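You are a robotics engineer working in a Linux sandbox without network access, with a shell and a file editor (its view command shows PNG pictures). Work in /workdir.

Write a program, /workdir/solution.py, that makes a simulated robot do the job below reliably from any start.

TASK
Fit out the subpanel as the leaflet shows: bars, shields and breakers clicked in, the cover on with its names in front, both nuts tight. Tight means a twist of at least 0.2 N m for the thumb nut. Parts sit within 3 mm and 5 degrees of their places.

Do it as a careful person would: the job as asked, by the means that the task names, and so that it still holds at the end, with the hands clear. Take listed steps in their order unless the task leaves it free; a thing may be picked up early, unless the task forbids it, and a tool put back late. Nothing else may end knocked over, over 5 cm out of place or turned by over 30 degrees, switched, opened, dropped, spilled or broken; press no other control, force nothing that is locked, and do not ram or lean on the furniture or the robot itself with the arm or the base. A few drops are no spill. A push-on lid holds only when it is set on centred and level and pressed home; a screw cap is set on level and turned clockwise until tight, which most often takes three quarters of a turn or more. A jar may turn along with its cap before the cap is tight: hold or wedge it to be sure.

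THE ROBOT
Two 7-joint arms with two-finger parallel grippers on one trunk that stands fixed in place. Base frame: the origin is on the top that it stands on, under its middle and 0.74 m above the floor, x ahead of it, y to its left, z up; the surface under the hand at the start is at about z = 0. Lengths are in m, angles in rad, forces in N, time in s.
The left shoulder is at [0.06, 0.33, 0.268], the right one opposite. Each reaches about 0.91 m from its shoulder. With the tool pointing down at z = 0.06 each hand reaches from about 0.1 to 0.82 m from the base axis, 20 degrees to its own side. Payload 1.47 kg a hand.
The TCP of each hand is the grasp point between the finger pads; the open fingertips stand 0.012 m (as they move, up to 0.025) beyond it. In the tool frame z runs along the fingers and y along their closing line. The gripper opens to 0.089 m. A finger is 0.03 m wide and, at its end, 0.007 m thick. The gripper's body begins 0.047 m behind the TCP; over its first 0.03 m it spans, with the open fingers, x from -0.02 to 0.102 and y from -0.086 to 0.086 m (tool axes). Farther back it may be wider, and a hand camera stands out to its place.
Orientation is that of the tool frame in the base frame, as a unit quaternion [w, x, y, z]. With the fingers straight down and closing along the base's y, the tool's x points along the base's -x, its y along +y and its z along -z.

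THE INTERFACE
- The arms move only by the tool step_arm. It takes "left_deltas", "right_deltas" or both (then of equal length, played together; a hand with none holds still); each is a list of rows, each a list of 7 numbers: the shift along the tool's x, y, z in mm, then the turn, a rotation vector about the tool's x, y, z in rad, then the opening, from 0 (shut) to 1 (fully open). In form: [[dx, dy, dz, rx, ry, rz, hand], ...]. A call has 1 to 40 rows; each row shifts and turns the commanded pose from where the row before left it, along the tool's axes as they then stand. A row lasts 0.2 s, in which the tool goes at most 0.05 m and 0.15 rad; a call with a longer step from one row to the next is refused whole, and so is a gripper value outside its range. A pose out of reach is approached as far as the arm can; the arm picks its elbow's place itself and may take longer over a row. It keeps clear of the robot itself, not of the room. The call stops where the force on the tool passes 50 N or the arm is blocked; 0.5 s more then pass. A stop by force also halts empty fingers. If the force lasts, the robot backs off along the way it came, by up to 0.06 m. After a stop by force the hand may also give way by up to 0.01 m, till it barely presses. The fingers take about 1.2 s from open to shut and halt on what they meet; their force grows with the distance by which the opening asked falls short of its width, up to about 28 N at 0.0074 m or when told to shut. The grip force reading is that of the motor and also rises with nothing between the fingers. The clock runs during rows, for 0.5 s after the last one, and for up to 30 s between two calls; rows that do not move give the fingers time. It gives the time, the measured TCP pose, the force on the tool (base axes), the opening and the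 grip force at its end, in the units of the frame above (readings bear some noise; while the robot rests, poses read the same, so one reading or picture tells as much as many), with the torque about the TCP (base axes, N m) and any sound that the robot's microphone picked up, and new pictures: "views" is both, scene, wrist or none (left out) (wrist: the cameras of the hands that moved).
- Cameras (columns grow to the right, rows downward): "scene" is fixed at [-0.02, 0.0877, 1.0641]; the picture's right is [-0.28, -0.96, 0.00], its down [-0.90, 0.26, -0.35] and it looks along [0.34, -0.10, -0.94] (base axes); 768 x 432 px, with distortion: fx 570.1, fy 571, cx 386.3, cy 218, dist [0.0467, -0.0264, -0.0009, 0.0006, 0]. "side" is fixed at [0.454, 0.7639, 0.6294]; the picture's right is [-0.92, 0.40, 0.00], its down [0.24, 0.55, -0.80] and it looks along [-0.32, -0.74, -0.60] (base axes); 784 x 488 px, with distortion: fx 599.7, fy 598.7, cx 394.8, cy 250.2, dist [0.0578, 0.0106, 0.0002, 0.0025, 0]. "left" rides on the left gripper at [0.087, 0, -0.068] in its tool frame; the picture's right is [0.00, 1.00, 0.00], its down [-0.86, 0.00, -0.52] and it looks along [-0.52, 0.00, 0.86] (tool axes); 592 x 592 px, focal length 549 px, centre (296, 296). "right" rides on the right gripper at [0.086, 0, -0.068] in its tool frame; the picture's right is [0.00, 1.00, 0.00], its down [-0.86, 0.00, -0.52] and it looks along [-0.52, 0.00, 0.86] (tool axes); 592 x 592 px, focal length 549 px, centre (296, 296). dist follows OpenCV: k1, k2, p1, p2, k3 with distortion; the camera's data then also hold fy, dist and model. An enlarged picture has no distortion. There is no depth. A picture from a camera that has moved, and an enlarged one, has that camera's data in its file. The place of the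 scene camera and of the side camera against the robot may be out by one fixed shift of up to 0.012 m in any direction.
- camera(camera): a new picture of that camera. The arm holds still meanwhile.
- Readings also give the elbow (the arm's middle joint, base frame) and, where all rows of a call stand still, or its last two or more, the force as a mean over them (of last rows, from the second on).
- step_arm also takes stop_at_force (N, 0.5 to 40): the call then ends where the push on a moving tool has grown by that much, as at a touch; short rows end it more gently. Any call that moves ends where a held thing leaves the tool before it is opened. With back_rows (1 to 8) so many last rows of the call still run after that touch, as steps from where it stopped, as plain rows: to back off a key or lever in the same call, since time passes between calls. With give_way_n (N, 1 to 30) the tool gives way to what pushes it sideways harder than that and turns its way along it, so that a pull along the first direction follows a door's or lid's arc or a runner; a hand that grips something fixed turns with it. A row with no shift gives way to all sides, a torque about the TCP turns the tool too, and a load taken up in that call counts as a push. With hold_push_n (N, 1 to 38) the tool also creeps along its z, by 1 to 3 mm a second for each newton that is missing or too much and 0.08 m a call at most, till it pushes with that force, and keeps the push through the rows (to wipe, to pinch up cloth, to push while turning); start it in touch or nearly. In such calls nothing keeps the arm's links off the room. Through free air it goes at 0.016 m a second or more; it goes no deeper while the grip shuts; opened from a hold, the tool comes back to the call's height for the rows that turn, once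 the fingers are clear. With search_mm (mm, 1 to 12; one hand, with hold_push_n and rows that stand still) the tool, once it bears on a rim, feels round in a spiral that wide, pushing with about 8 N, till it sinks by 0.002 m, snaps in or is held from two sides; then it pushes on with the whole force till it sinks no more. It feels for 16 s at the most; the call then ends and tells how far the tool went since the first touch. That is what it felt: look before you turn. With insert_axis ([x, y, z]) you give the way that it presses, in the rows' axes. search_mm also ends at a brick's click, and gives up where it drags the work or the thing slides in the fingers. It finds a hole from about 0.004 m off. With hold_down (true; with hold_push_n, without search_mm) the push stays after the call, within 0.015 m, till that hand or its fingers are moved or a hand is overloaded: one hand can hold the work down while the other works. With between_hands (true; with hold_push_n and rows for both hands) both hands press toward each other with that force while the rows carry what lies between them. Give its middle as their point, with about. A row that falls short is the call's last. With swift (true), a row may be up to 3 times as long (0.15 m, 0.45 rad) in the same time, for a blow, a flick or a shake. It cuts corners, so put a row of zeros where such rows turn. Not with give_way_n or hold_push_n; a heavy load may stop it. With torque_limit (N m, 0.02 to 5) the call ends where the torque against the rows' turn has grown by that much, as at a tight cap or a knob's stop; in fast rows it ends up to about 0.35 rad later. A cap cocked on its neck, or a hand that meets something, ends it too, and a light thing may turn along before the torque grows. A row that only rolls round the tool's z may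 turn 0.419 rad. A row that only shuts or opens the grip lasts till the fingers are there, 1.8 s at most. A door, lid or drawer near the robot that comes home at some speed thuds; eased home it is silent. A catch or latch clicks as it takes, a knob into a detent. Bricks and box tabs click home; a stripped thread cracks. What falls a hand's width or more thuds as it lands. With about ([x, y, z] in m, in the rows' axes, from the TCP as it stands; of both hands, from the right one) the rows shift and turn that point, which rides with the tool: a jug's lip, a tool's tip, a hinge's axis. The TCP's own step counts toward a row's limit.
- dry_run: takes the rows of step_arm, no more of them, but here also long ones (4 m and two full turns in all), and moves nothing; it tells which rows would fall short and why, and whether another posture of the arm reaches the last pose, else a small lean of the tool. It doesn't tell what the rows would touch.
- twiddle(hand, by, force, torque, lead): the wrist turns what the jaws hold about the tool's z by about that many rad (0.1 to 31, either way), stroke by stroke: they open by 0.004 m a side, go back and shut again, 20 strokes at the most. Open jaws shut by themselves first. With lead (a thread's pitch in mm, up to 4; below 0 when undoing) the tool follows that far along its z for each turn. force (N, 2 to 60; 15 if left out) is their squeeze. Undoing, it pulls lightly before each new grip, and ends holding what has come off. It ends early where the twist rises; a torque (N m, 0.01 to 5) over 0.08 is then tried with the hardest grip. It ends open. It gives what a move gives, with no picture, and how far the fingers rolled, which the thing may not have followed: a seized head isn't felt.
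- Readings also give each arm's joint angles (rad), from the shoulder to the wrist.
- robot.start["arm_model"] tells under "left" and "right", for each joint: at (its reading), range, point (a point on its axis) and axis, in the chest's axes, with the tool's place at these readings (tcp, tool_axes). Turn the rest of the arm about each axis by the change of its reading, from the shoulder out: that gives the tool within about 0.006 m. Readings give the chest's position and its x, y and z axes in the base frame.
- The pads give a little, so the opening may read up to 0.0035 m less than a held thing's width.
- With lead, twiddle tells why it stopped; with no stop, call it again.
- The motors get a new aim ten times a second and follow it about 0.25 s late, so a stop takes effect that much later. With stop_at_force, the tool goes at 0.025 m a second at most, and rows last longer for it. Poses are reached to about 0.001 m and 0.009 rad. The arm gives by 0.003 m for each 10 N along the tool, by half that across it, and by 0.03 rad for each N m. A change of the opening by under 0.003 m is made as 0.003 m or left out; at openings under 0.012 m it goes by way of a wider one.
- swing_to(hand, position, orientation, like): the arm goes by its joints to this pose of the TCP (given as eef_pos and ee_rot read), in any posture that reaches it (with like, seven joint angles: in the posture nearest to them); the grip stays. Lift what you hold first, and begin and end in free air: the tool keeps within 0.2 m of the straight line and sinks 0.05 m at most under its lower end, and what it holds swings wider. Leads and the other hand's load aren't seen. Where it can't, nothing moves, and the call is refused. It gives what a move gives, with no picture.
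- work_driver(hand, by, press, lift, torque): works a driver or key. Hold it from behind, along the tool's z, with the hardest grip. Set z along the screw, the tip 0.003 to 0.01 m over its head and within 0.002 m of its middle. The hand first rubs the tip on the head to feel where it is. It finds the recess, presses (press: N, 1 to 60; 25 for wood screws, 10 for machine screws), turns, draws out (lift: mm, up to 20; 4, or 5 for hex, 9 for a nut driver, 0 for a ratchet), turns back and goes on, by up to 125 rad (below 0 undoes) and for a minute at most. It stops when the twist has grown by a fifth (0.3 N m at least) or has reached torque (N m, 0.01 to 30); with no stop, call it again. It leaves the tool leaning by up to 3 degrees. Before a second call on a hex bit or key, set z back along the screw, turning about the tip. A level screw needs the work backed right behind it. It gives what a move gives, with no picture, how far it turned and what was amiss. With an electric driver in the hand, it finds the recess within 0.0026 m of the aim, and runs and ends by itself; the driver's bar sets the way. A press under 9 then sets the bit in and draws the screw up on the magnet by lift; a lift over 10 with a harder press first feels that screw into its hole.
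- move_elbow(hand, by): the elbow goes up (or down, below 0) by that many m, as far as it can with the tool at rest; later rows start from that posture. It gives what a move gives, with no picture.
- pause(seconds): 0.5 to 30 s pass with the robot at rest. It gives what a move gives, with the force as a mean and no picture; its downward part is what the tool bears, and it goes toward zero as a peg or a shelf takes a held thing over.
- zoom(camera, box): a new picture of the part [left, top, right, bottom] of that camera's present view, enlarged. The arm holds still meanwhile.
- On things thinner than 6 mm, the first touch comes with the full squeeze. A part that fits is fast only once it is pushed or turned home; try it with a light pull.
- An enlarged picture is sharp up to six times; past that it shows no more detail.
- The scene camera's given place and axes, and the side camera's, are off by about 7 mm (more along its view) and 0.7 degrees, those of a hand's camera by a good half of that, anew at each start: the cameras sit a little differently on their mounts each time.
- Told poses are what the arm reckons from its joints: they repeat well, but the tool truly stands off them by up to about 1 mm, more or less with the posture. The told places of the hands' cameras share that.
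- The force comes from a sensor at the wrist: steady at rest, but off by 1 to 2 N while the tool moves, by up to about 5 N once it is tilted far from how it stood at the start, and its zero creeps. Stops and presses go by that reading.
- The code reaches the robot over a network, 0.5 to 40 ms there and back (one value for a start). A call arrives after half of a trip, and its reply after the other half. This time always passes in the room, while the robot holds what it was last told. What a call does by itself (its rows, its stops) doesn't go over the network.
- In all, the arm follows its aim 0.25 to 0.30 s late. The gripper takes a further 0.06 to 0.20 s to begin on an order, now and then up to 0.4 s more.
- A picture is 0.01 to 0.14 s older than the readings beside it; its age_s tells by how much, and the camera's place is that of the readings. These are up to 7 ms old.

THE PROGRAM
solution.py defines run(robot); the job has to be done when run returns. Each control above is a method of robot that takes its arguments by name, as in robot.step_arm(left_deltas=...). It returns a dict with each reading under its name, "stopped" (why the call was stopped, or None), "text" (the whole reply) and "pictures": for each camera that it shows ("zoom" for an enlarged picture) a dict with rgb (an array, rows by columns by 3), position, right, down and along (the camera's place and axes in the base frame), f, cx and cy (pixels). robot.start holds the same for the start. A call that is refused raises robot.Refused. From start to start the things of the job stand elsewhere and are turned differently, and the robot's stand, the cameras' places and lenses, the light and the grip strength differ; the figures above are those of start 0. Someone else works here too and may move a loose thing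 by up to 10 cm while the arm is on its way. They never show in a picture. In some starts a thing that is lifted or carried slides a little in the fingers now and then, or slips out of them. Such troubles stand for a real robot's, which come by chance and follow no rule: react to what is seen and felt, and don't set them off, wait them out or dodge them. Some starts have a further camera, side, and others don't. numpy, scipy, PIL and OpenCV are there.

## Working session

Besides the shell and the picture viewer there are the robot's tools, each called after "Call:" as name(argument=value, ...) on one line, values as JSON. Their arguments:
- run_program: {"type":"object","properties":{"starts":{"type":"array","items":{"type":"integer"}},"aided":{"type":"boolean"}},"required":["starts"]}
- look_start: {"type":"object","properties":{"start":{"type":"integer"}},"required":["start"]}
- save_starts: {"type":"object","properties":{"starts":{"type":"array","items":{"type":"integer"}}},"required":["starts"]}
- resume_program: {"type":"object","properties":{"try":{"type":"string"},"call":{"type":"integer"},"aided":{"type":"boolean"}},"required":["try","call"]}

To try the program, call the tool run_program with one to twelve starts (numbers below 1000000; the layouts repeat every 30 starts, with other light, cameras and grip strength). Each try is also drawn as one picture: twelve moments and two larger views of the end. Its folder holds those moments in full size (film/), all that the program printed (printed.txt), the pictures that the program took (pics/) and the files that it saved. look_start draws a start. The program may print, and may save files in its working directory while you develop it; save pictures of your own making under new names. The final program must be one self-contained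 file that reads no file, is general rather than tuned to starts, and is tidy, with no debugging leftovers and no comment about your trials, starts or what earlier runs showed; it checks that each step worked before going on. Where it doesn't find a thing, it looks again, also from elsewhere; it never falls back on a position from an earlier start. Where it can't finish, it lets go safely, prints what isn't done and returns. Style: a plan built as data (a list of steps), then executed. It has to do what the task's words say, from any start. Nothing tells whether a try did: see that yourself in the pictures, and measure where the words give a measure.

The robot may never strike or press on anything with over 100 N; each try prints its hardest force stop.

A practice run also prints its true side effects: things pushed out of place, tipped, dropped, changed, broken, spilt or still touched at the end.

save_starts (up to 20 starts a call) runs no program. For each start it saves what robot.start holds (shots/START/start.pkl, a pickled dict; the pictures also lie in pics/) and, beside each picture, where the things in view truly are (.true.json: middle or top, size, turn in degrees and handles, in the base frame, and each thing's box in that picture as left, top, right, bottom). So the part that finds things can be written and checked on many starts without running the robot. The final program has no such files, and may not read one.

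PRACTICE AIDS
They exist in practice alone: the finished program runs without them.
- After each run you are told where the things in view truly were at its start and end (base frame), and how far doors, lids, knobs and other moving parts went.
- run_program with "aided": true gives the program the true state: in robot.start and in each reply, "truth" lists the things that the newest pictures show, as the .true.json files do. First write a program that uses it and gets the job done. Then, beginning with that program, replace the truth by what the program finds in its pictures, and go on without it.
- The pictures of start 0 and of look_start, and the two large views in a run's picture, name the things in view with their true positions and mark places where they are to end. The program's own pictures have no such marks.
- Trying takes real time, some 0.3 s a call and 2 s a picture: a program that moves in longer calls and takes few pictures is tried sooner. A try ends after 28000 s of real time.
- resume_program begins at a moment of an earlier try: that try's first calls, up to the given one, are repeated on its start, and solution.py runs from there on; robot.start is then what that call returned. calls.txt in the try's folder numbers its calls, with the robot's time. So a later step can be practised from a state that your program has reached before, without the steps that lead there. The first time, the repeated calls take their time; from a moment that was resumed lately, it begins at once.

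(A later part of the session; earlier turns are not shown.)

```bash
cd /workdir && for s in 27 29; do echo "#### $s"; sed -n '/== cover on/,/== nut 1/p' runs/032_start$s/log.txt | sed 's/ q\[[^]]*\]//; s/  */ /g' | grep -v camera | cut -c1-230 | head -120; done
```

```text
#### 27
== cover on cpu 130
 take left cover [327. 406. 37.] w 8 dir [ 0. 0. -1.] cpu 130
 #401 step_ l t795.2 p[400.2 153.7 147.5] F[0.3, 0.1, -0.2] M[0.0, 0.02, -0.02] o15.2/0.0 
 #402 swing l t799.1 p[386.3 409.1 125.6] F[0.3, 0.0, -0.3] M[0.01, 0.01, -0.02] o15.2/0.0 {'hand': 'left'} 
 #403 pause r t800.1 p[ 170.7 -699.9 230. ] F[0.9, 0.6, -0.4] M[-0.11, 0.14, -0.01] o88.8/0.0 {'seconds': 0.5} 
 fit cover [-0.4 0.02 -0.28] [-0.01 0.01 0.01] 0.85/0.92 ERR [ 0.5 0.3 -0.7] tilt 0/0
 fit cover [-0.41 0.02 -0.28] [-0.02 0.01 0.01] 0.85/0.92 ERR [ 0.5 0.3 -0.7] tilt 0/0
 fit cover [-0.41 0.03 -0.29] [-0.02 0.01 0.01] 0.85/0.92 ERR [ 0.5 0.3 -0.7] tilt 0/0
 #405 step_ l t801.2 p[386.1 409.5 99.5] F[-0.2, 0.1, -0.3] M[0.0, -0.05, -0.01] o15.2/0.2 
 #406 step_ l t804.2 p[386.6 409.1 55.5] F[-0.2, 0.2, -0.2] M[-0.02, -0.06, -0.02] o15.2/0.1 {'stop_at_force': 8} 
 #407 step_ l t805.4 p[387.1 409.9 55.2] F[0.1, 0.0, 0.1] M[0.06, -0.07, 0.0] o8.0/27.9 
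 #408 step_ l t807.0 p[386.7 409.6 66.2] F[0.2, 0.2, -3.1] M[0.0, -0.17, -0.02] o8.0/27.7 {'stop_at_force': 9} 
 #409 step_ l t808.4 p[386.8 409.5 125.4] F[0.1, 0.4, -3.2] M[-0.04, -0.16, -0.01] o8.0/27.7 
 #410 swing l t812.8 p[342. 56. 265.9] F[0.1, 0.3, -3.2] M[0.13, 0.07, -0.02] o8.0/28.1 {'hand': 'left'} 
 #411 step_ l t813.9 p[343.2 56.1 216.1] F[0.3, 0.3, -2.9] M[0.13, 0.06, -0.02] o8.0/27.7 
 #412 pause r t815.0 p[ 170.7 -700. 230. ] F[0.9, 0.7, -0.1] M[-0.11, 0.13, 0.0] o88.8/0.1 {'seconds': 0.5} 
 fit cover [-1.03 0.43 -4.13] [ 0.64 -0.04 0.02] 0.73/0.87 ERR [-0.4 0.1 0.4] tilt 1/1
 fit cover [-2.23 -0.18 -4.23] [0.7 0.03 0.04] 0.66/0.89 ERR [-1.6 -0.5 0.3] tilt 1/1
 fit cover [-0.9 0.34 -4.69] [1.19 0.63 0.13] 0.77/0.86 ERR [-0.1 -0.1 -0.2] tilt 1/1
 fit box [-0.1 0.28 -0.1 ] [ 0. -0.05 0.04] 0.60/0.73 ERR [ 0.1 -0.7 0.7] tilt 0/0
 fit box [-0.07 0.28 -0.06] [ 0.01 -0.07 0.03] 0.60/0.73 ERR [ 0.1 -0.7 0.7] tilt 0/0
 fit box [-0.03 0.27 -0.02] [ 0.01 -0.09 0.03] 0.60/0.73 ERR [ 0.1 -0.7 0.8] tilt 0/0
 #414 step_ l t818.1 p[288.9 163.8 154.4] F[-0.1, 0.0, -3.6] M[0.18, 0.05, -0.02] o8.0/27.5 
 #415 step_ l t821.0 p[287. 164.2 111.4] F[-0.3, 0.7, -3.5] M[0.07, 0.0, -0.02] o8.0/28.2 {'stop_at_force': 8} 
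 #416 step_ l t827.4 p[288.3 163.8 94.2] F[-0.2, 0.3, -2.4] M[0.05, -0.09, -0.05] o8.0/27.7 {'stop_at_force': 5} {'stopped': 'stopped in row 29 (left hand): touch'}
 #417 step_ l t835.6 p[286.9 165.3 93.6] F[0.3, -0.5, -1.6] M[-0.05, 0.16, -0.19] o8.0/27.8 {'hold_push_n': 10, 'search_mm': 4} {'stopped': 'stopped in row 10 (left hand): it sank and bears again, or is held from two sides', 'the 
!! cover on: the cover does not go into its seat
 #418 step_ l t837.0 p[286.7 166.3 170.2] F[-0.1, 0.3, -3.3] M[0.14, 0.04, -0.03] o8.0/27.5 
 #419 swing l t839.0 p[329.8 470.3 200.2] F[0.0, 0.6, -3.4] M[0.02, 0.13, -0.02] o8.0/28.1 {'hand': 'left'} 
 #420 swing r t842.5 p[ 370.4 -262.5 259.8] F[0.7, 0.5, -0.3] M[-0.09, 0.12, 0.0] o88.8/0.0 {'hand': 'right'} 
 #421 swing r t844.7 p[259.7 176.9 328.3] F[0.5, 0.5, 0.0] M[-0.07, 0.09, 0.01] o88.8/0.1 {'hand': 'right'} 
 #422 pause r t845.7 p[260.3 176.1 327.9] F[0.6, 0.5, -0.1] M[-0.07, 0.1, 0.02] o88.8/0.1 {'seconds': 0.5} 
 #424 swing r t849.5 p[315.8 174.3 327.4] F[0.7, 0.5, -0.2] M[-0.09, 0.08, 0.0] o88.8/0.1 {'hand': 'right'} 
 #425 pause r t850.6 p[315.8 174.4 327.5] F[0.7, 0.5, -0.1] M[-0.08, 0.1, 0.0] o88.8/0.1 {'seconds': 0.5} 
 fit box [ 0.77 0.19 -0.13] [-0.05 -0.01 -0.04] 0.61/0.73 ERR [ 0.9 -0.5 0.6] tilt 0/0
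 #427 swing r t854.3 p[ 370.1 -261.8 260. ] F[0.7, 0.7, -0.4] M[-0.11, 0.12, 0.0] o88.8/0.0 {'hand': 'right'} 
 #428 swing r t856.7 p[ 169.7 -699.8 230.2] F[0.6, 0.5, -0.2] M[-0.09, 0.11, 0.0] o88.8/0.1 {'hand': 'right'} 
 #429 step_ l t859.5 p[336.4 369.4 220.2] F[-0.2, 0.5, -3.4] M[0.03, 0.1, -0.02] o8.0/28.0 
 #430 swing l t861.1 p[370.3 213.3 259.9] F[-0.5, 0.1, -3.7] M[0.14, 0.02, -0.01] o8.0/27.4 {'hand': 'left'} 
 #431 swing l t863.1 p[342.6 57.2 219.7] F[-0.1, 0.0, -3.2] M[0.18, 0.03, -0.01] o8.0/28.3 {'hand': 'left'} 
 #432 pause r t864.1 p[ 170.5 -699.4 230.1] F[0.8, 0.4, 0.0] M[-0.07, 0.13, 0.0] o88.8/0.0 {'seconds': 0.5} 
 fit cover [-1.2 -0.09 -4.76] [ 1.23 -0.2 0.02] 0.80/0.83 ERR [-0.8 -0.8 0.3] tilt 2/1
 fit cover [-0.11 0.45 -4.88] [ 1.27 -0.09 0.04] 0.89/0.87 ERR [ 0.3 -0.3 0.2] tilt 2/1
 fit cover [-3.8 -1.49 -5.24] [1.61 0.31 0.11] 0.68/0.87 ERR [-3.3 -2.3 -0.2] tilt 2/2
 fit box [0.17 0.41 0.02] [-0. -0. 0.01] 0.62/0.71 ERR [ 0.3 -0.3 0.7] tilt 0/0
 fit box [0.18 0.41 0.04] [ 0. -0.01 0. ] 0.63/0.72 ERR [ 0.3 -0.3 0.7] tilt 0/0
 fit box [0.2 0.41 0.06] [ 0.01 -0.01 0. ] 0.63/0.72 ERR [ 0.3 -0.3 0.7] tilt 0/0
 #434 step_ l t867.5 p[287.9 164.6 158.1] F[-0.1, 0.1, -3.7] M[0.17, 0.03, -0.01] o8.0/27.7 
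 #435 step_ l t870.5 p[288.7 164.4 114.6] F[-0.4, 0.3, -3.3] M[0.13, -0.01, 0.0] o8.0/28.2 {'stop_at_force': 8} 
 #436 step_ l t878.0 p[288.4 164.3 93.8] F[-0.4, 0.3, -2.5] M[0.1, -0.08, -0.03] o8.0/28.2 {'stop_at_force': 5} {'stopped': 'stopped in row 33 (left hand): touch'}
 #437 step_ l t879.0 p[288.6 164.2 93.9] F[0.0, 0.5, -0.4] M[-0.05, -0.01, -0.01] o14.9/0.1 
 #438 step_ l t880.3 p[287.7 166.3 164. ] F[0.5, 0.4, -0.3] M[-0.03, 0.03, -0.01] o14.9/0.1 
 #439 step_ l t882.1 p[287.7 166.2 163.6] F[0.1, 0.2, -0.2] M[-0.01, -0.01, -0.01] o88.8/0.2 
 #440 swing l t884.3 p[361.3 69.9 289.8] F[-0.6, 0.7, 0.2] M[-0.08, -0.1, -0.02] o88.8/0.1 {'hand': 'left'} 
 #441 pause r t885.3 p[ 170.5 -699.4 230.1] F[0.7, 0.5, 0.1] M[-0.09, 0.11, 0.0] o88.8/0.1 {'seconds': 0.5} 
 fit cover [ 0.55 -0.35 -0.13] [-0.08 0.12 -0.04] 0.86/0.88 ERR [ 0.9 -0.2 -0.5] tilt 0/0
 fit cover [ 0.56 -0.34 -0.14] [-0.08 0.13 -0.04] 0.86/0.88 ERR [ 0.9 -0.2 -0.5] tilt 0/0
 fit cover [ 0.56 -0.34 -0.14] [-0.08 0.13 -0.04] 0.86/0.88 ERR [ 0.9 -0.2 -0.5] tilt 0/0
== nut 1 tight cpu 136
#### 29
== cover on cpu 153
 #455 step_ r t896.3 p[433.1 37.8 199.4] F[0.1, 0.3, -0.2] M[-0.04, 0.02, -0.02] o53.2/0.2 
 #456 swing r t898.7 p[ 370.7 -330.8 260.5] F[0.3, 0.2, -0.1] M[-0.02, 0.04, -0.01] o53.2/0.0 {'hand': 'right'} 
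 #457 swing r t900.8 p[ 169.4 -699.7 230. ] F[0.3, 0.3, 0.2] M[-0.03, 0.04, -0.01] o53.2/0.1 {'hand': 'right'} 
 take left cover [345. 304. 36.] w 8 dir [ 0. 0. -1.] cpu 154
 #458 step_ l t903.0 p[169.9 699.3 229.6] F[0.3, 0.0, 0.2] M[0.0, 0.04, 0.0] o15.3/0.1 
 #459 swing l t905.4 p[404.4 306.1 124.8] F[0.2, 0.1, 0.3] M[-0.03, 0.03, 0.0] o15.3/0.0 {'hand': 'left'} 
 #460 pause r t906.4 p[ 170.5 -699. 230. ] F[0.2, 0.3, -0.1] M[-0.03, 0.03, -0.01] o53.2/0.0 {'seconds': 0.5} 
 fit cover [-0.23 -0.48 0.26] [-0.05 0.16 -0.02] 0.88/0.94 ERR [-0.6 0.3 -0.6] tilt 0/0
 fit cover [-0.23 -0.49 0.26] [-0.05 0.16 -0.03] 0.88/0.93 ERR [-0.6 0.3 -0.6] tilt 0/0
 fit cover [-0.23 -0.51 0.26] [-0.04 0.16 -0.03] 0.88/0.93 ERR [-0.6 0.3 -0.6] tilt 0/0
 #462 step_ l t907.4 p[404.8 306. 100.2] F[0.2, 0.0, 0.3] M[0.0, 0.01, 0.0] o15.3/0.1 
 #463 step_ l t910.3 p[404.4 305.9 54.3] F[0.3, 0.0, 0.4] M[0.0, 0.05, 0.01] o15.3/0.1 {'stop_at_force': 8} 
 #464 step_ l t911.7 p[404.3 305.8 54.2] F[0.1, -0.1, 0.6] M[-0.04, 0.02, 0.03] o8.0/27.8 
 #465 step_ l t913.2 p[404.6 305.9 64. ] F[0.2, 0.0, -2.6] M[0.01, -0.14, -0.01] o8.0/28.0 {'stop_at_force': 9} 
 #466 step_ l t914.6 p[404.8 306.1 125. ] F[0.3, 0.0, -2.8] M[0.0, -0.15, 0.0] o8.0/28.4 
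 #467 swing l t918.2 p[342.7 -26.1 215.8] F[0.2, -0.1, -2.6] M[0.19, 0.04, -0.01] o8.0/28.2 {'hand': 'left'} 
 #468 pause r t919.2 p[ 170.5 -699. 230. ] F[0.2, 0.5, -0.2] M[-0.06, 0.04, -0.01] o53.2/0.0 {'seconds': 0.5} 
 fit cover [-0.99 0.22 0.24] [ 0.13 -0.13 -0.41] 0.67/0.92 ERR [-1.3 0.2 0.2] tilt 0/0
 fit cover [-2.77 0.02 -0.08] [ 0.67 0.1 -0.34] 0.65/0.86 ERR [-3. -0.1 -0.1] tilt 0/1
 fit cover [1.69 0.32 0.16] [ 0.26 -0.07 -0.4 ] 0.60/0.87 ERR [1.4 0.3 0.1] tilt 0/0
 fit box [-0.02 -0.26 -0.59] [-0.1 0.01 -0.13] 0.64/0.73 ERR [-0.1 -0.1 1.1] tilt 0/0
 fit box [-0.08 -0.28 -0.65] [-0.15 0.04 -0.13] 0.64/0.73 ERR [-0.2 -0.1 1. ] tilt 0/0
 fit box [-0.12 -0.31 -0.68] [-0.2 0.06 -0.13] 0.64/0.73 ERR [-0.2 -0.1 1. ] tilt 0/0
 #470 step_ l t922.3 p[337.2 94.6 150. ] F[0.3, -0.2, -2.5] M[0.2, 0.06, 0.0] o8.0/27.6 
 #471 step_ l t925.2 p[337.2 94.2 106.9] F[0.3, -0.2, -2.4] M[0.21, 0.05, 0.01] o8.0/28.0 {'stop_at_force': 8} 
 #472 step_ l t927.3 p[337.2 93.8 103.9] F[-0.4, 0.0, -2.5] M[0.18, 0.05, -0.06] o8.0/28.4 {'stop_at_force': 5} {'stopped': 'stopped in row 8 (left hand): touch'}
 #473 step_ l t936.4 p[335. 93.4 88.9] F[0.2, -0.1, -2.2] M[0.16, 0.01, -0.01] o8.0/28.0 {'hold_push_n': 10, 'search_mm': 4} {'stopped': 'stopped in row 10 (left hand): it sank and bears again, or is held from two sides', 'the lef
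!! cover on: the cover does not go into its seat
 #474 step_ l t938.0 p[335.4 93.1 170.4] F[0.3, -0.2, -2.9] M[0.2, 0.05, 0.0] o8.0/28.1 
 #475 swing l t940.4 p[369.9 281.6 260. ] F[0.4, -0.2, -2.6] M[0.18, 0.15, -0.01] o8.0/27.5 {'hand': 'left'} 
 #476 swing l t941.9 p[330.3 469.5 198.6] F[0.8, -0.1, -2.5] M[0.09, 0.23, 0.0] o8.0/28.3 {'hand': 'left'} 
 #477 step_ r t944.0 p[ 169.7 -700. 230. ] F[0.2, 0.5, -0.2] M[-0.07, 0.03, -0.01] o88.8/0.1 
 #478 swing r t946.5 p[ 369.5 -294.3 259.7] F[0.3, 0.1, -0.6] M[0.0, 0.04, -0.01] o88.8/0.0 {'hand': 'right'} 
 #479 swing r t948.5 p[310.7 111. 327.3] F[0.3, 0.7, -0.2] M[-0.06, 0.05, 0.02] o88.8/0.0 {'hand': 'right'} 
 #480 pause r t949.5 p[311.2 110.2 327.8] F[0.3, 0.2, -0.1] M[-0.01, 0.05, 0.0] o88.8/0.1 {'seconds': 0.5} 
 #482 swing r t953.3 p[365.7 100.1 327.9] F[0.2, -0.1, -0.6] M[0.03, 0.01, 0.0] o88.8/0.1 {'hand': 'right'} 
 #483 pause r t954.3 p[365.7 100.1 327.7] F[0.2, 0.2, -0.6] M[-0.02, 0.01, -0.02] o88.8/0.1 {'seconds': 0.5} 
 fit box [-0.08 0.33 0.47] [0.25 0.05 0.14] 0.59/0.69 ERR [-0.2 0. 1.6] tilt 0/0
 #485 swing r t957.0 p[ 369.8 -300.5 260. ] F[0.2, 0.4, -0.4] M[-0.04, 0.02, -0.01] o88.8/0.1 {'hand': 'right'} 
 #486 swing r t959.4 p[ 169.4 -700.1 229.8] F[0.2, 0.5, -0.2] M[-0.06, 0.02, -0.01] o88.8/0.1 {'hand': 'right'} 
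 #487 swing l t962.6 p[370.4 263.5 259.4] F[0.4, 0.1, -2.6] M[0.13, 0.15, 0.0] o8.0/28.3 {'hand': 'left'} 
 #488 swing l t963.9 p[397.7 56. 234.7] F[0.3, 0.3, -2.7] M[0.12, 0.05, -0.01] o8.0/27.6 {'hand': 'left'} 
 #489 step_ l t965.0 p[342.4 -25. 215.5] F[0.4, 0.0, -2.5] M[0.15, 0.07, -0.01] o8.0/27.6 
 #490 pause r t966.1 p[ 170.1 -699.8 229.8] F[0.2, 0.4, -0.2] M[-0.05, 0.03, -0.01] o88.8/0.1 {'seconds': 0.5} 
 fit cover [-0.05 -0.2 -2.91] [-2.01 2.07 0.55] 0.55/0.41 ERR [-0.8 0.2 11.9] tilt 3/3
 fit cover [ 3.69 0.19 -5.02] [-1.16 3.61 0.83] 0.67/0.52 ERR [3.3 0.5 9.8] tilt 3/4
 fit cover [ 2.65 0.66 -8.77] [0.06 2.05 0.39] 0.64/0.54 ERR [1.9 0.7 6.1] tilt 3/2
 fit box [ 0.01 0.27 -0.06] [-0.04 0.01 -0.01] 0.66/0.75 ERR [-0.1 0.2 1. ] tilt 0/0
 fit box [-0.07 0.25 -0.11] [-0.13 0.05 -0.03] 0.66/0.75 ERR [-0.2 0.2 1. ] tilt 0/0
 fit box [-0.09 0.23 -0.11] [-0.17 0.06 -0.02] 0.66/0.75 ERR [-0.2 0.2 1. ] tilt 0/0
 #492 step_ l t969.6 p[332.7 92.7 156.6] F[0.4, -0.2, -2.6] M[0.19, 0.08, 0.0] o8.0/28.1 
 #493 step_ l t972.6 p[334.6 93.7 113.5] F[2.7, 0.0, 2.3] M[0.09, 0.46, 0.06] o8.4/27.7 {'stop_at_force': 8} 
 #494 step_ l t978.3 p[333.3 94.4 97.6] F[1.7, 0.3, -1.5] M[0.08, -0.01, 0.2] o8.0/28.0 {'stop_at_force': 5} {'stopped': 'stopped in row 26 (left hand): touch'}
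 #495 step_ l t983.5 p[332. 95.2 97.1] F[1.8, -1.0, -2.3] M[0.06, 0.07, 0.07] o8.0/27.9 {'hold_push_n': 10, 'search_mm': 4} {'stopped': 'stopped in row 10 (left hand): it sank and bears again, or is held from two sides', 'the left
!! cover on: the cover does not go into its seat
 #496 step_ l t984.8 p[331.2 95.5 170.2] F[0.5, 0.1, -3.3] M[0.14, 0.09, -0.01] o9.2/28.1 
 #497 swing l t986.4 p[370.2 282.5 260.5] F[0.8, -0.2, -2.7] M[0.14, 0.18, -0.01] o9.2/28.5 {'hand': 'left'} 
 #498 swing l t987.9 p[329.9 470. 199.3] F[0.2, -0.3, -2.6] M[0.12, 0.17, 0.0] o9.2/28.3 {'hand': 'left'} 
 #499 swing r t990.4 p[ 369.4 -294.5 259.6] F[0.3, 0.1, -0.3] M[0.0, 0.04, -0.01] o88.8/0.1 {'hand': 'right'} 
 #500 swing r t993.2 p[313.1 109.4 327.5] F[0.4, 0.1, 0.3] M[-0.02, 0.05, 0.0] o88.8/0.1 {'hand': 'right'} 
 #501 pause r t994.2 p[313. 109.4 327.5] F[0.6, 0.2, 0.4] M[-0.04, 0.08, 0.01] o88.8/0.1 {'seconds': 0.5} 
 #503 swing r t998.8 p[366.4 100.3 327.8] F[0.2, 0.1, -0.6] M[0.0, 0.0, -0.01] o88.8/0.1 {'hand': 'right'} 
 #504 pause r t999.8 p[366.5 100.1 327.9] F[0.1, 0.0, -0.4] M[0.02, -0.01, -0.01] o88.8/0.0 {'seconds': 0.5} 
 fit box [-2.74 2.57 0.22] [-0.14 0.03 2.61] 0.59/0.47 ERR [ 1.2 -3.2 1.2] tilt 0/0
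 missing box
 seen box [502, 505] 0.76 0.64/0.69 [337 40 37] ERR [ 0.8 -0. 1.3] tilt 0/0
 #506 swing r t1009.8 p[281.5 46.7 305.8] F[0.1, -0.1, -0.1] M[0.02, 0.02, -0.02] o88.8/0.1 {'hand': 'right'} 
 #507 pause r t1010.8 p[281.5 46.9 305.9] F[0.0, 0.3, -0.2] M[-0.03, 0.01, -0.01] o88.8/0.1 {'seconds': 0.5} 
 #509 swing r t1014.0 p[371.4 85.6 305.8] F[0.1, -0.1, -0.2] M[0.03, 0.01, -0.01] o88.8/0.0 {'hand': 'right'} 
 #510 pause r t1015.0 p[371.2 85.6 305.9] F[0.1, -0.2, -0.1] M[0.04, 0.0, -0.01] o88.8/0.0 {'seconds': 0.5} 
 #512 swing r t1018.2 p[359.3 -11.6 306.4] F[-0.2, 0.3, -0.4] M[-0.05, -0.03, -0.01] o88.8/0.0 {'hand': 'right'} 
 #513 pause r t1019.2 p[359.4 -11.5 306.3] F[-0.2, 0.2, -0.1] M[-0.02, -0.02, -0.01] o88.8/0.0 {'seconds': 0.5} 
 seen box [508, 511, 514] 0.79 0.69/0.72 [337 40 37] ERR [1.1 0. 1. ] tilt 0/0
 found box [337.1 40. 37. ] ERR [1.1 0. 1. ] tilt 0/0
 #515 swing r t1030.4 p[ 425.8 -385.9 287.4] F[-0.1, 0.3, -0.2] M[-0.03, -0.02, -0.01] o88.8/0.0 {'hand': 'right'} 
 #516 swing r t1032.5 p[ 196.1 -602.7 249.6] F[0.2, 0.1, -0.5] M[-0.01, 0.02, -0.01] o88.8/0.0 {'hand': 'right'} 
 #517 step_ r t1033.6 p[ 169.9 -700.7 229.5] F[0.1, 0.0, 0.0] M[0.01, 0.01, -0.01] o88.8/0.0 
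 #518 step_ l t1036.8 p[336.3 369.4 220. ] F[0.3, 0.4, -2.6] M[0.02, 0.16, 0.0] o8.8/28.3 
 #519 swing l t1038.5 p[370.3 216.5 260.3] F[0.4, 0.4, -2.4] M[0.07, 0.12, -0.01] o8.8/28.1 {'hand': 'left'} 
 #520 swing l t1039.8 p[403.7 62.6 240.7] F[0.7, 0.2, -2.4] M[0.1, 0.12, 0.0] o8.8/27.7 {'hand': 'left'} 
 #521 step_ l t1041.0 p[347. -18.4 221.9] F[0.6, 0.3, 0.4] M[-0.06, 0.1, -0.01] o0.0/20.1 {'stopped': 'stopped in row 3 (left hand): the held thing left the tool'}
!! cover on: the cover is not in the fingers
 #522 step_ l t1042.2 p[347.1 -18.2 222. ] F[0.7, 0.3, 0.4] M[-0.06, 0.1, -0.01] o8.0/0.1 
 #523 swing l t1044.3 p[435. 375.8 245.3] F[0.4, 0.2, 0.8] M[-0.06, 0.06, 0.0] o8.0/0.0 {'hand': 'left'} 
 #524 swing l t1046.2 p[196.1 603.3 249.9] F[0.5, 0.0, 0.6] M[-0.01, 0.09, 0.0] o8.0/0.0 {'hand': 'left'} 
 #525 step_ l t1047.3 p[169.6 700.5 230.6] F[0.8, 0.0, 1.0] M[0.0, 0.13, -0.01] o8.0/0.0 
 #526 swing r t1049.1 p[ 436.2 -428.7 274.8] F[0.3, -0.2, -0.5] M[0.06, 0.06, 0.0] o88.8/0.0 {'hand': 'right'} 
 #527 swing r t1050.8 p[337.5 -53.1 327.5] F[0.3, 0.4, 0.1] M[-0.04, 0.03, 0.01] o88.8/0.1 {'hand': 'right'} 
 #528 pause r t1051.8 p[338.4 -54. 327.8] F[0.0, 0.1, -0.1] M[0.0, 0.0, -0.01] o88.8/0.0 {'seconds': 0.5} 
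 #530 swing r t1056.5 p[386.5 -80. 327.7] F[0.3, -0.4, -0.7] M[0.06, 0.0, 0.0] o88.8/0.1 {'hand': 'right'} 
 #531 pause r t1057.5 p[386.5 -79.9 327.6] F[0.1, -0.3, -0.8] M[0.05, -0.03, 0.0] o88.8/0.1 {'seconds': 0.5} 
 fit box [-0.68 -0.06 0.7 ] [ 0.1 0.21 -0. ] 0.64/0.67 ERR [ 0.5 -0.1 1.7] tilt 0/0
 seen cover [529, 532] 0.91 0.87/0.88 [ 363 -162 46] ERR [0.6 0.5 0.3] tilt 11/10
 #533 swing r t1064.7 p[ 315.2 -134.4 311. ] F[-0.1, -0.2, 0.1] M[0.03, -0.02, -0.02] o88.8/0.2 {'hand': 'right'} 
 #534 pause r t1065.7 p[ 315.3 -134.4 311.1] F[0.2, 0.1, -0.1] M[-0.01, 0.02, -0.01] o88.8/0.0 {'seconds': 0.5} 
 #536 swing r t1068.8 p[ 411.1 -135.8 311.3] F[0.0, -0.2, -0.5] M[0.04, -0.02, -0.01] o88.8/0.0 {'hand': 'right'} 
 #537 pause r t1069.9 p[ 410.8 -135.8 311.4] F[0.1, 0.0, 0.0] M[0.01, 0.01, -0.01] o88.8/0.1 {'seconds': 0.5} 
 #539 swing r t1073.0 p[ 361.1 -217.5 311.2] F[0.3, 0.0, -0.2] M[0.01, 0.04, -0.02] o88.8/0.0 {'hand': 'right'} 
 #540 pause r t1074.0 p[ 361.2 -217.3 311.1] F[0.2, 0.2, -0.4] M[-0.03, 0.03, -0.01] o88.8/0.1 {'seconds': 0.5} 
 seen cover [535, 538, 541] 0.93 0.86/0.92 [ 363 -163 47] ERR [0.5 0.5 0.6] tilt 11/11
 found cover [ 362.5 -162.5 46.6] ERR [0.5 0.5 0.6] tilt 11/11
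 take right cover [ 363. -163. 47.] w 8 dir [ 0. 0. -1.] cpu 183
 #542 step_ r t1079.6 p[ 361.2 -217.3 311. ] F[0.4, 0.0, -0.5] M[-0.01, 0.05, -0.02] o14.4/0.0 
 #543 swing r t1081.9 p[ 389.7 -125.4 143.3] F[0.1, -0.2, -0.3] M[0.04, 0.01, -0.02] o14.4/0.1 {'hand': 'right'} 
 #544 pause r t1082.9 p[ 389.7 -125.4 143.6] F[0.1, -0.6, 0.0] M[0.1, 0.01, -0.02] o14.4/0.1 {'seconds': 0.5} 
 fit cover [ 0.21 0.36 -0.05] [0.03 0.05 0.05] 0.84/0.93 ERR [0.8 0.8 0.6] tilt 11/11
 fit cover [ 0.22 0.36 -0.05] [0.04 0.05 0.05] 0.84/0.93 ERR [0.8 0.8 0.6] tilt 11/11
 fit cover [ 0.21 0.37 -0.04] [0.03 0.04 0.05] 0.84/0.93 ERR [0.8 0.9 0.6] tilt 11/11
 #546 step_ r t1083.9 p[ 389.9 -119.8 118.2] F[0.2, -0.2, -0.1] M[0.04, 0.02, -0.01] o14.4/0.0 
 #547 step_ r t1086.8 p[ 388.1 -114. 74.2] F[0.5, -0.2, -0.1] M[0.04, 0.07, 0.0] o14.4/0.1 {'stop_at_force': 8} 
 #548 step_ r t1088.2 p[ 388.1 -113.8 74.4] F[0.3, 0.0, 0.4] M[-0.07, 0.05, -0.05] o8.0/27.3 
 #549 step_ r t1090.0 p[ 388.2 -113. 84.4] F[0.2, -0.1, -3.2] M[0.18, -0.05, -0.02] o8.0/28.4 {'stop_at_force': 9} 
 #550 step_ r t1091.3 p[ 388.9 -112.9 144.2] F[0.3, -0.2, -3.1] M[0.19, -0.04, -0.01] o8.0/28.4 
 #551 swing r t1092.5 p[343.3 -18.4 216.5] F[0.1, 0.3, -3.2] M[0.15, 0.03, -0.01] o8.0/27.7 {'hand': 'right'} 
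 #552 pause r t1093.5 p[343.2 -17.7 216.5] F[0.1, -0.1, -3.2] M[0.2, 0.02, -0.02] o8.0/28.0 {'seconds': 0.5} 
 fit cover [-0.14 -0.62 -0.18] [ 0.32 -0.2 -0.12] 0.67/0.90 ERR [0.1 0.9 1.4] tilt 1/0
 fit cover [-0.14 -0.62 -0.18] [ 0.32 -0.2 -0.12] 0.67/0.89 ERR [0.1 0.9 1.4] tilt 1/0
 fit cover [-4.94 -1.15 -0.33] [ 0.51 -0.09 -0.09] 0.62/0.86 ERR [-4.7 0.4 1.2] tilt 1/1
 fit box [-0.48 0.34 1.16] [0.07 0.04 0.02] 0.63/0.70 ERR [0.6 0.3 2.2] tilt 0/0
```

View /workdir/runs/032_start29/film.png

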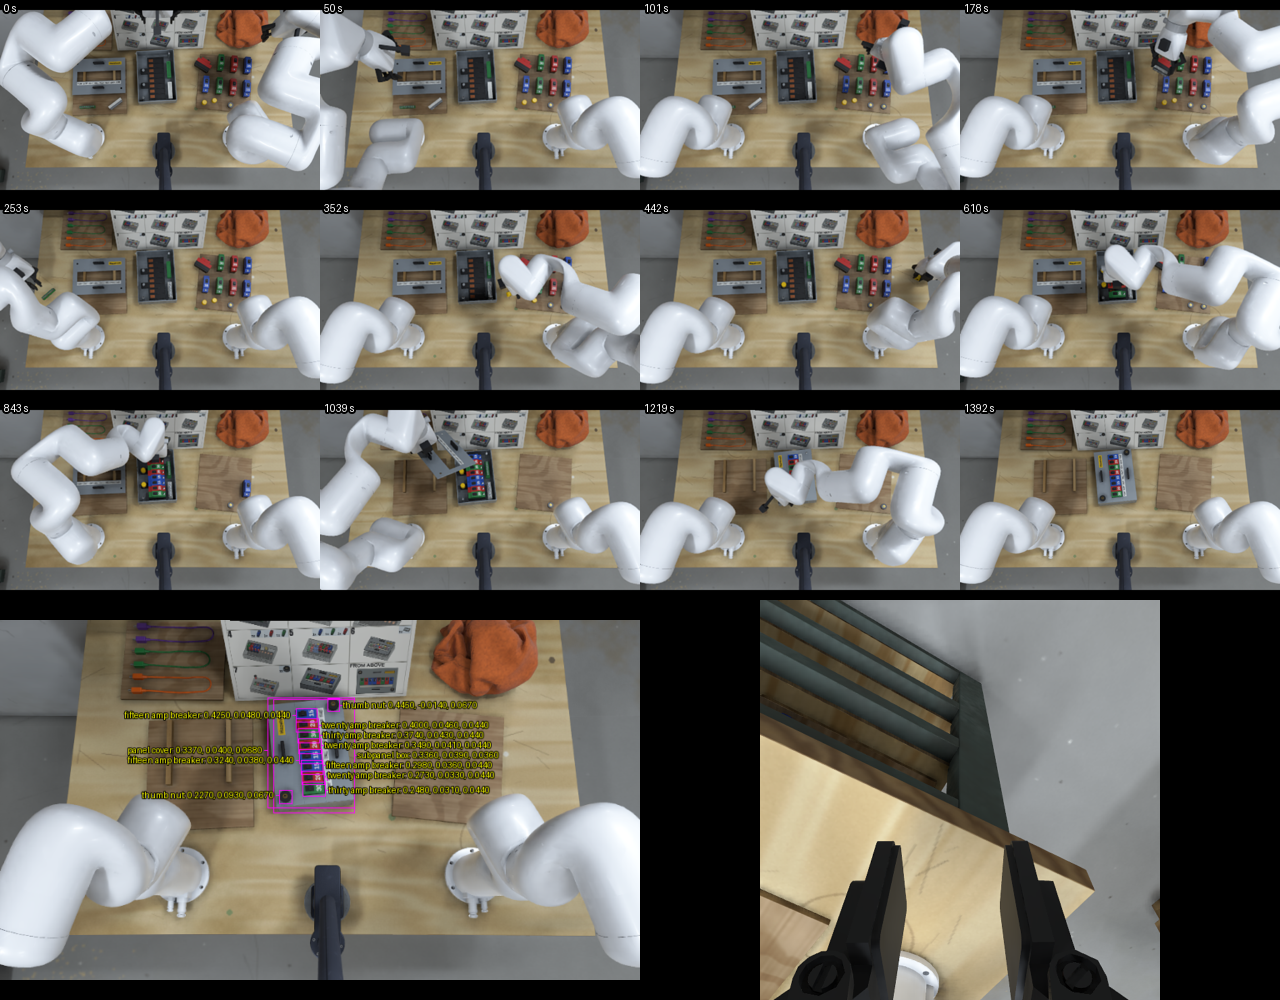

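```bash
cd /workdir && cat src/c_vision.py
```

```text
# ---------------------------------------------------------------- vision

class View:
    """A picture with its camera; screens are the (shape, pose) pairs that block the sight."""

    def __init__(self, picture, mount, screens, balance=1.0):
        self.focal = np.array([picture["f"], picture.get("fy", picture["f"])])
        self.centre = np.array([picture["cx"], picture["cy"]]) - 0.5
        rgb = np.asarray(picture["rgb"], np.float32)
        if picture.get("dist") is not None:
            matrix = np.vstack([np.c_[np.diag(self.focal), self.centre], Z])
            rgb = cv2.undistort(rgb, matrix, np.asarray(picture["dist"], float))
        self.rgb = cv2.GaussianBlur(rgb, (0, 0), 0.7)
        self.size = np.array(rgb.shape[1::-1])
        self.told = shift(*np.array(picture["position"]) * 1000)
        axes = np.stack([picture["right"], picture["down"], picture["along"]], 1)
        self.told[:3, :3] = Rotation.from_matrix(axes).as_matrix()
        self.pose, self.screens, self.balance = self.told @ mount, screens, balance

    @property
    def eye(self):
        return self.pose[:3, 3]

    def project(self, points):
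        local = (points - self.eye) @ self.pose[:3, :3]
        return local[..., :2] / np.maximum(local[..., 2:], 1) * self.focal + self.centre

    def rays(self, pixels):
        flat = (np.atleast_2d(pixels) - self.centre) / self.focal
        return np.c_[flat, np.ones(len(flat))] @ self.pose[:3, :3].T

    def at_height(self, pixels, height):
        rays = self.rays(pixels)
        return self.eye + rays * (height - self.eye[2]) / np.minimum(rays[:, 2:], -0.05)

    def scale(self, points):
        """Pixels to the mm at these points."""
        return self.focal[0] / np.maximum((points - self.eye) @ self.pose[:3, 2], 30)

    def frames(self, pixels, border=3):
        return ((pixels > border) & (pixels < self.size - 1 - border)).all(-1)

    def cast(self, rays, solids, grow=1.0):
        """How far along each ray a screen or one of the solids is met, and the colour there."""
        reach, colours = np.full(len(rays), np.inf), np.full(len(rays), "", "U8")
        for shape, pose in [*self.screens, *solids]:
            aside = norm(np.cross(unit(rays), apply(pose, shape.middle) - self.eye), axis=1)
            near = np.flatnonzero(aside < shape.radius + 2 * grow)
            if len(near):
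                met, prisms = shape.cast(pose, self.eye, rays[near], grow)
                first = met < reach[near]
                reach[near[first]], colours[near[first]] = met[first], shape.colours[prisms[first]]
        return reach, colours

    def sees(self, points, screens=()):
        seen = self.frames(self.project(points))
        seen[seen] = self.cast(points[seen] - self.eye, screens)[0] > 1
        return seen

    def shows(self, shape, pose, screens):
        """The share of a shape that is in sight."""
        points = shape.skin[::len(shape.skin) // 100 + 1]
        return self.sees(apply(pose, points) + 3 * Z, screens).mean()

    def ridges(self, solids):
        """For eight directions, where an edge runs that way that is none of the solids' edges."""
        dx, dy = (cv2.Sobel(self.rgb, -1, *order) / 8 for order in ((1, 0), (0, 1)))
        strength = np.sqrt((dx ** 2 + dy ** 2).sum(2))
        doubled = np.arctan2(2 * (dx * dy).sum(2), (dx ** 2 - dy ** 2).sum(2))
        crest = cv2.Canny(np.uint8(self.rgb), 16, 28, L2gradient=True) > 0
        ridges = [crest * strength / (strength + 8) * ramp(-np.cos(doubled - turned), 0.5, 0.9)
                  for turned in np.arange(8, dtype=np.float32) * np.pi / 4]
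        for shape, pose in solids:
            probe = Probe(self, shape, pose, 1)
            half = probe.edges[:, 3:6] @ pose[:3, :3].T * shape.spacing / 2
            ends = np.stack([self.project(probe.points + way) for way in (-half, half)], 1)
            du, dv = (ends[:, 1] - ends[:, 0]).T
            for i, ridge in enumerate(ridges):
                alike = np.cos(2 * np.arctan2(dv, du) - i * np.pi / 4) > 0.3
                cv2.polylines(ridge, list(np.int32(ends[alike].round())), False, 0.0, 4)
        return ridges

    def index(self, pixels):
        columns, rows = np.moveaxis(np.rint(pixels.clip(0, self.size - 1)).astype(int), -1, 0)
        return rows, columns

    def sample(self, look, pixels):
        return self.likeness[look][self.index(pixels)] / 255

    def likeness(self):
        """For each look that a surface may have, how well each pixel fits it, from 0 to 255."""
        balanced = self.rgb * np.float32(self.balance / 255)
        hue, depth, value = cv2.split(cv2.cvtColor(balanced, cv2.COLOR_RGB2HSV))
        depth, value = depth * ramp(value, 0.03, 0.15), value.clip(0, 1)

        def tint(middle, width, pale, full):
            off = np.abs((hue - middle + 180) % 360 - 180)
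            return ramp(off, width + 6, width) * ramp(depth, pale, full)

        looks = {"red": tint(352, 14, 0.1, 0.2), "green": tint(135, 35, 0.1, 0.22),
                 "blue": tint(225, 15, 0.24, 0.34), "yellow": tint(49, 8, 0.5, 0.64),
                 "brass": tint(43, 7, 0.25, 0.4) * ramp(value, 0.15, 0.3),
                 "orange": tint(17, 8, 0.55, 0.68)}
        wood = tint(32, 22, 0.08, 0.22)
        grey = (1 - wood) * ramp(depth, 0.45, 0.3) * (1 - looks["red"]) * (1 - looks["green"])
        light = value / cv2.blur(value, (81, 81)).clip(0.05)
        pale = value * (1 - depth)
        looks.update(grey=grey, foreign=1 - wood, bright=ramp(light, 0.9, 1.3), value=value,
                     paper=ramp(pale / np.percentile(pale, 90), 0.6, 0.8) * ramp(depth, 0.3, 0.2),
                     white=grey * ramp(pale / cv2.blur(pale, (81, 81)).clip(0.05), 0.9, 1.5),
                     black=ramp(light, 0.9, 0.55),
                     dark=np.maximum(grey * ramp(light, 1.4, 0.8), ramp(light, 0.6, 0.35)))
        return {name: np.uint8(255 * look) for name, look in looks.items()}


Cue = namedtuple("Cue", "look colours weight")
PALE = ["white", "metal"]
BOX_GREY = np.array([0.96, 1.0, 1.04])


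def colour_score(view, shape, pose, cues, screens):
    """How much more a view has the cues' looks on a shape at this pose than round it.

    Pale flanks mirror the wood, so they count little.
    """
    middle = apply(pose, shape.middle)
    cell = np.clip(shape.radius / 18, 1.5, 8)
    steps = np.arange(-1.15 * shape.radius - 4 * cell, 1.15 * shape.radius + 5 * cell, cell)
    pixels = view.project(middle) + lattice(steps, steps) * view.scale(middle)
    rays = view.rays(pixels)
    reach, met = shape.cast(pose, view.eye, rays)
    flank = shape.cast(shift(z=0.2) @ pose, view.eye, rays)[0] > reach - 0.1
    weights = np.where(flank & np.isin(shape.colours, PALE)[met], 0.1, 1)
    limit = np.where(met < 0, view.focal[0] / view.scale(middle), reach)
    seen = view.frames(pixels) & (view.cast(rays, screens, 0.0)[0] > limit)
    score = 0.0
    for cue in cues:
        on = np.isin(shape.colours, cue.colours)[met]
        grown = cv2.dilate(np.uint8(on).reshape(len(steps), -1), np.ones((5, 5), np.uint8))
        inside, round_it = (view.sample(cue.look, pixels) @ mask / max(mask.sum(), 1)
                            for mask in (on * seen * weights, (grown.ravel() > on) * seen))
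        score += cue.weight * max(inside - round_it, 0)
    return score


class Probe:
    """The contrast in a picture across the visible edges of a shape."""

    def __init__(self, view, shape, pose, reach, screens=()):
        edges = shape.edges
        sight = apply(inverse(pose), view.eye) - edges[:, :3]
        first, second = ((sight * edges[:, i:i + 3]).sum(1) > 0 for i in (6, 9))
        edges = edges[np.where(edges[:, 12] > 0, first ^ second, first | second)]
        edges = edges[view.sees(apply(pose, edges[:, :3]), screens)]
        rays = apply(pose, edges[:, :3]) - view.eye
        self.edges = edges[shape.cast(pose, view.eye, rays, -0.2)[0] > 1]
        self.points, self.reach = apply(pose, self.edges[:, :3]), reach
        self.pixels = view.project(self.points)
        along = unit(view.project(self.points + self.edges[:, 3:6] @ pose[:3, :3].T) - self.pixels)
        across = np.c_[-along[:, 1], along[:, 0]]
        self.gain = np.stack([((view.project(self.points + 0.1 * axis) - self.pixels)
                               * across).sum(1) * 10 for axis in (X, Y, Z)], 1)
        self.contrast = np.zeros((len(self.points), 2 * reach + 1))
        if len(self.points):
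            steps = np.arange(-reach - 0.5, reach + 1)[:, None]
            lines = self.pixels[:, None] + steps * across[:, None]
            colours = sum(cv2.remap(view.rgb, np.float32(lines + aside * along[:, None]), None,
                                    cv2.INTER_LINEAR, borderMode=cv2.BORDER_REPLICATE)
                          for aside in (-1.5, 0, 1.5)) / 3
            self.contrast = norm(np.diff(colours, axis=1), axis=2)

    def jacobian(self, origin):
        """Pixels across each edge for a nudge of the shape about origin."""
        return np.c_[self.gain, np.cross(self.points - origin, self.gain)]

    def peaks(self):
        """Where the contrast peaks along each line, and how clearly (0 for no peak)."""
        before, here, after = self.contrast[:, :-2], self.contrast[:, 1:-1], self.contrast[:, 2:]
        fine = 0.5 * (after - before) / np.maximum(2 * here - before - after, 1e-3)
        nearby = maximum_filter1d(self.contrast, 7, axis=1)[:, 1:-1]
        peak = (here > before) & (here >= after) & (here > 0.5 * nearby) & (here > 3)
        return np.arange(1 - self.reach, self.reach) + fine * peak, peak * here / (here + 12)

    def match(self, moved, width):
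        """How far each edge, moved by so many pixels, is off its peak, and the weight of that."""
        places, clarity = self.peaks
        off = places - moved[:, None]
        weights = clarity * np.exp(-0.5 * (off / width) ** 2)
        best = np.arange(len(off)), weights.argmax(1)
        return off[best], weights[best]


def slack(across, up, tilt, heading):
    """How far a pose may be off: in mm across and up, in degrees of tilt and heading."""
    return slack_in(np.eye(4), (across, across, up), (tilt, tilt, heading))


def slack_in(axes, shifts, turns):
    """The same along and about the axes of a pose; each column is one likely nudge."""
    return np.kron(np.eye(2), axes[:3, :3]) * np.r_[shifts, np.multiply(turns, DEG)]


def rough_step(probes, origin, doubt):
    """The nudge that lays the most edges on contrast, found by narrowing random search."""
    jacobian = np.vstack([probe.jacobian(origin) for probe in probes]) @ doubt
    clarity = np.vstack([probe.peaks[1] for probe in probes])
    thin = len(clarity) // 700 + 1
    jacobian, clarity = jacobian[::thin], np.pad(clarity[::thin], ((0, 0), (3, 3)))
    draw, lines = np.random.default_rng(0), np.arange(len(clarity))[:, None]
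    steps = draw.normal(size=(1500, 6))
    for share, blur in ((0.4, 1.6), (0.2, 1.2), (0.1, 0.9), (0.05, 0.7)):
        places = np.rint(jacobian @ steps.T).astype(int) + clarity.shape[1] // 2
        scores = gaussian_filter1d(clarity, blur)[lines, places.clip(0, clarity.shape[1] - 1)]
        best = steps[np.argsort(-scores.sum(0) * (1 - 0.004 * (steps ** 2).sum(1)))[:20]]
        steps = np.vstack([best, best.repeat(30, 0) + draw.normal(size=(600, 6)) * share])
    return doubt @ best[0]


Fit = namedtuple("Fit", "pose support count")


def fit(views, shape, pose, doubt, screens=()):
    """Lays the shape's edges on those in the views; support is the share that found one."""
    guess, scale = pose, max(view.scale(apply(pose, shape.middle)) for view in views)
    sizes, stiffness = norm(doubt, axis=0), 2 * inverse(doubt @ doubt.T)
    wide = int(np.clip(2 * scale * (sizes[:3].max() + shape.radius * sizes[3:].max()), 6, 60))
    for reach in (wide, wide // 3 + 5, 5):
        probes = [Probe(view, shape, pose, reach, screens) for view in views]
        jacobians = [probe.jacobian(pose[:3, 3]) for probe in probes]
        jacobian = np.vstack(jacobians)
        if len(jacobian) < 10:
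            return Fit(guess, 0.0, 0)
        drift, step = step_between(guess, pose), np.zeros(6)
        if reach > 5:
            step = rough_step(probes, pose[:3, 3], doubt * (1 if reach == wide else 0.3))
        for width in (1.5, 1.2, 1.0, 0.8, 0.8):
            off, weights = np.hstack([probe.match(part @ step, width)
                                      for probe, part in zip(probes, jacobians)])
            step = step + np.linalg.solve(jacobian.T * weights @ jacobian + stiffness,
                                          jacobian.T * weights @ off - stiffness @ (drift + step))
        pose = nudged(pose, step)
    return Fit(pose, float(np.minimum(2 * weights, 1).mean()), len(weights))


def white_balance(views, box):
    """Sets and gives the gains for red, green and blue that show the box's floor in its grey."""
    points, normals, colours = BOX_SHAPE.patches
    floor = apply(box, points[(colours == "grey") & (normals[:, 2] > 0)]) + 2 * Z
    seen = [view.rgb[view.index(view.project(floor))][view.sees(floor, [(BOX_SHAPE, box)])]
            for view in views]
    balance = unit(BOX_GREY) / np.median(unit(np.vstack([BOX_GREY, *seen])), axis=0)
    for view in views:
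        view.balance = balance
    return balance


def mount_equations(view, shape, guess, pose):
    """How a shape's offset in a view bears on its pose and on the mount: weighted rows of both."""
    seen = fit([view], shape, guess, slack(1.5, 1.5, 0.5, 0.5))
    probe = Probe(view, shape, seen.pose, 3)
    by_shape = probe.jacobian(pose[:3, 3])
    by_mount = -probe.jacobian(view.eye) @ np.kron(np.eye(2), view.pose[:3, :3])
    weight = 20 * ramp(seen.support, 0.3, 0.6) / max(len(by_shape), 1)
    return np.sqrt(weight) * np.c_[by_shape, by_mount, by_shape @ step_between(pose, seen.pose)]


def fit_mount(views, shape, guesses):
    """How the camera truly sits on the hand, and the pose of a shape that stands on the table.

    The guesses are the poses at which the shape appears in each of the views. Once the mount is
    roughly known, the open fingers serve as a near mark.
    """
    mount, pose = inverse(views[0].told) @ views[0].pose, guesses[0]
    doubt = np.r_[slack(50, 0.7, 0.1, 20).diagonal(), 4, 4, 8, np.full(3, 0.6 * DEG)]
    for with_fingers in (False, False, True, True):
        off = np.r_[0, 0, pose[2, 3], swing(Z, pose[:3, 2]), step_between(np.eye(4), mount)]
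        rows = [np.c_[np.eye(12), -off] / doubt[:, None]]
        for view, guess in zip(views, guesses):
            rows.append(mount_equations(view, shape, guess, pose))
            if with_fingers:
                unscreened, tool = copy.copy(view), view.screens[0][1]
                unscreened.screens = []
                rows.append(mount_equations(unscreened, OPEN_FINGERS, tool, tool))
                rows[-1][:, :6] = 0
        rows = np.vstack(rows)
        step = np.linalg.lstsq(rows[:, :12], rows[:, 12], rcond=None)[0]
        pose, mount = nudged(pose, step[:6]), nudged(mount, step[6:])
        guesses = [pose] * len(views)
        for view in views:
            view.pose = view.told @ mount
    return mount, pose
```

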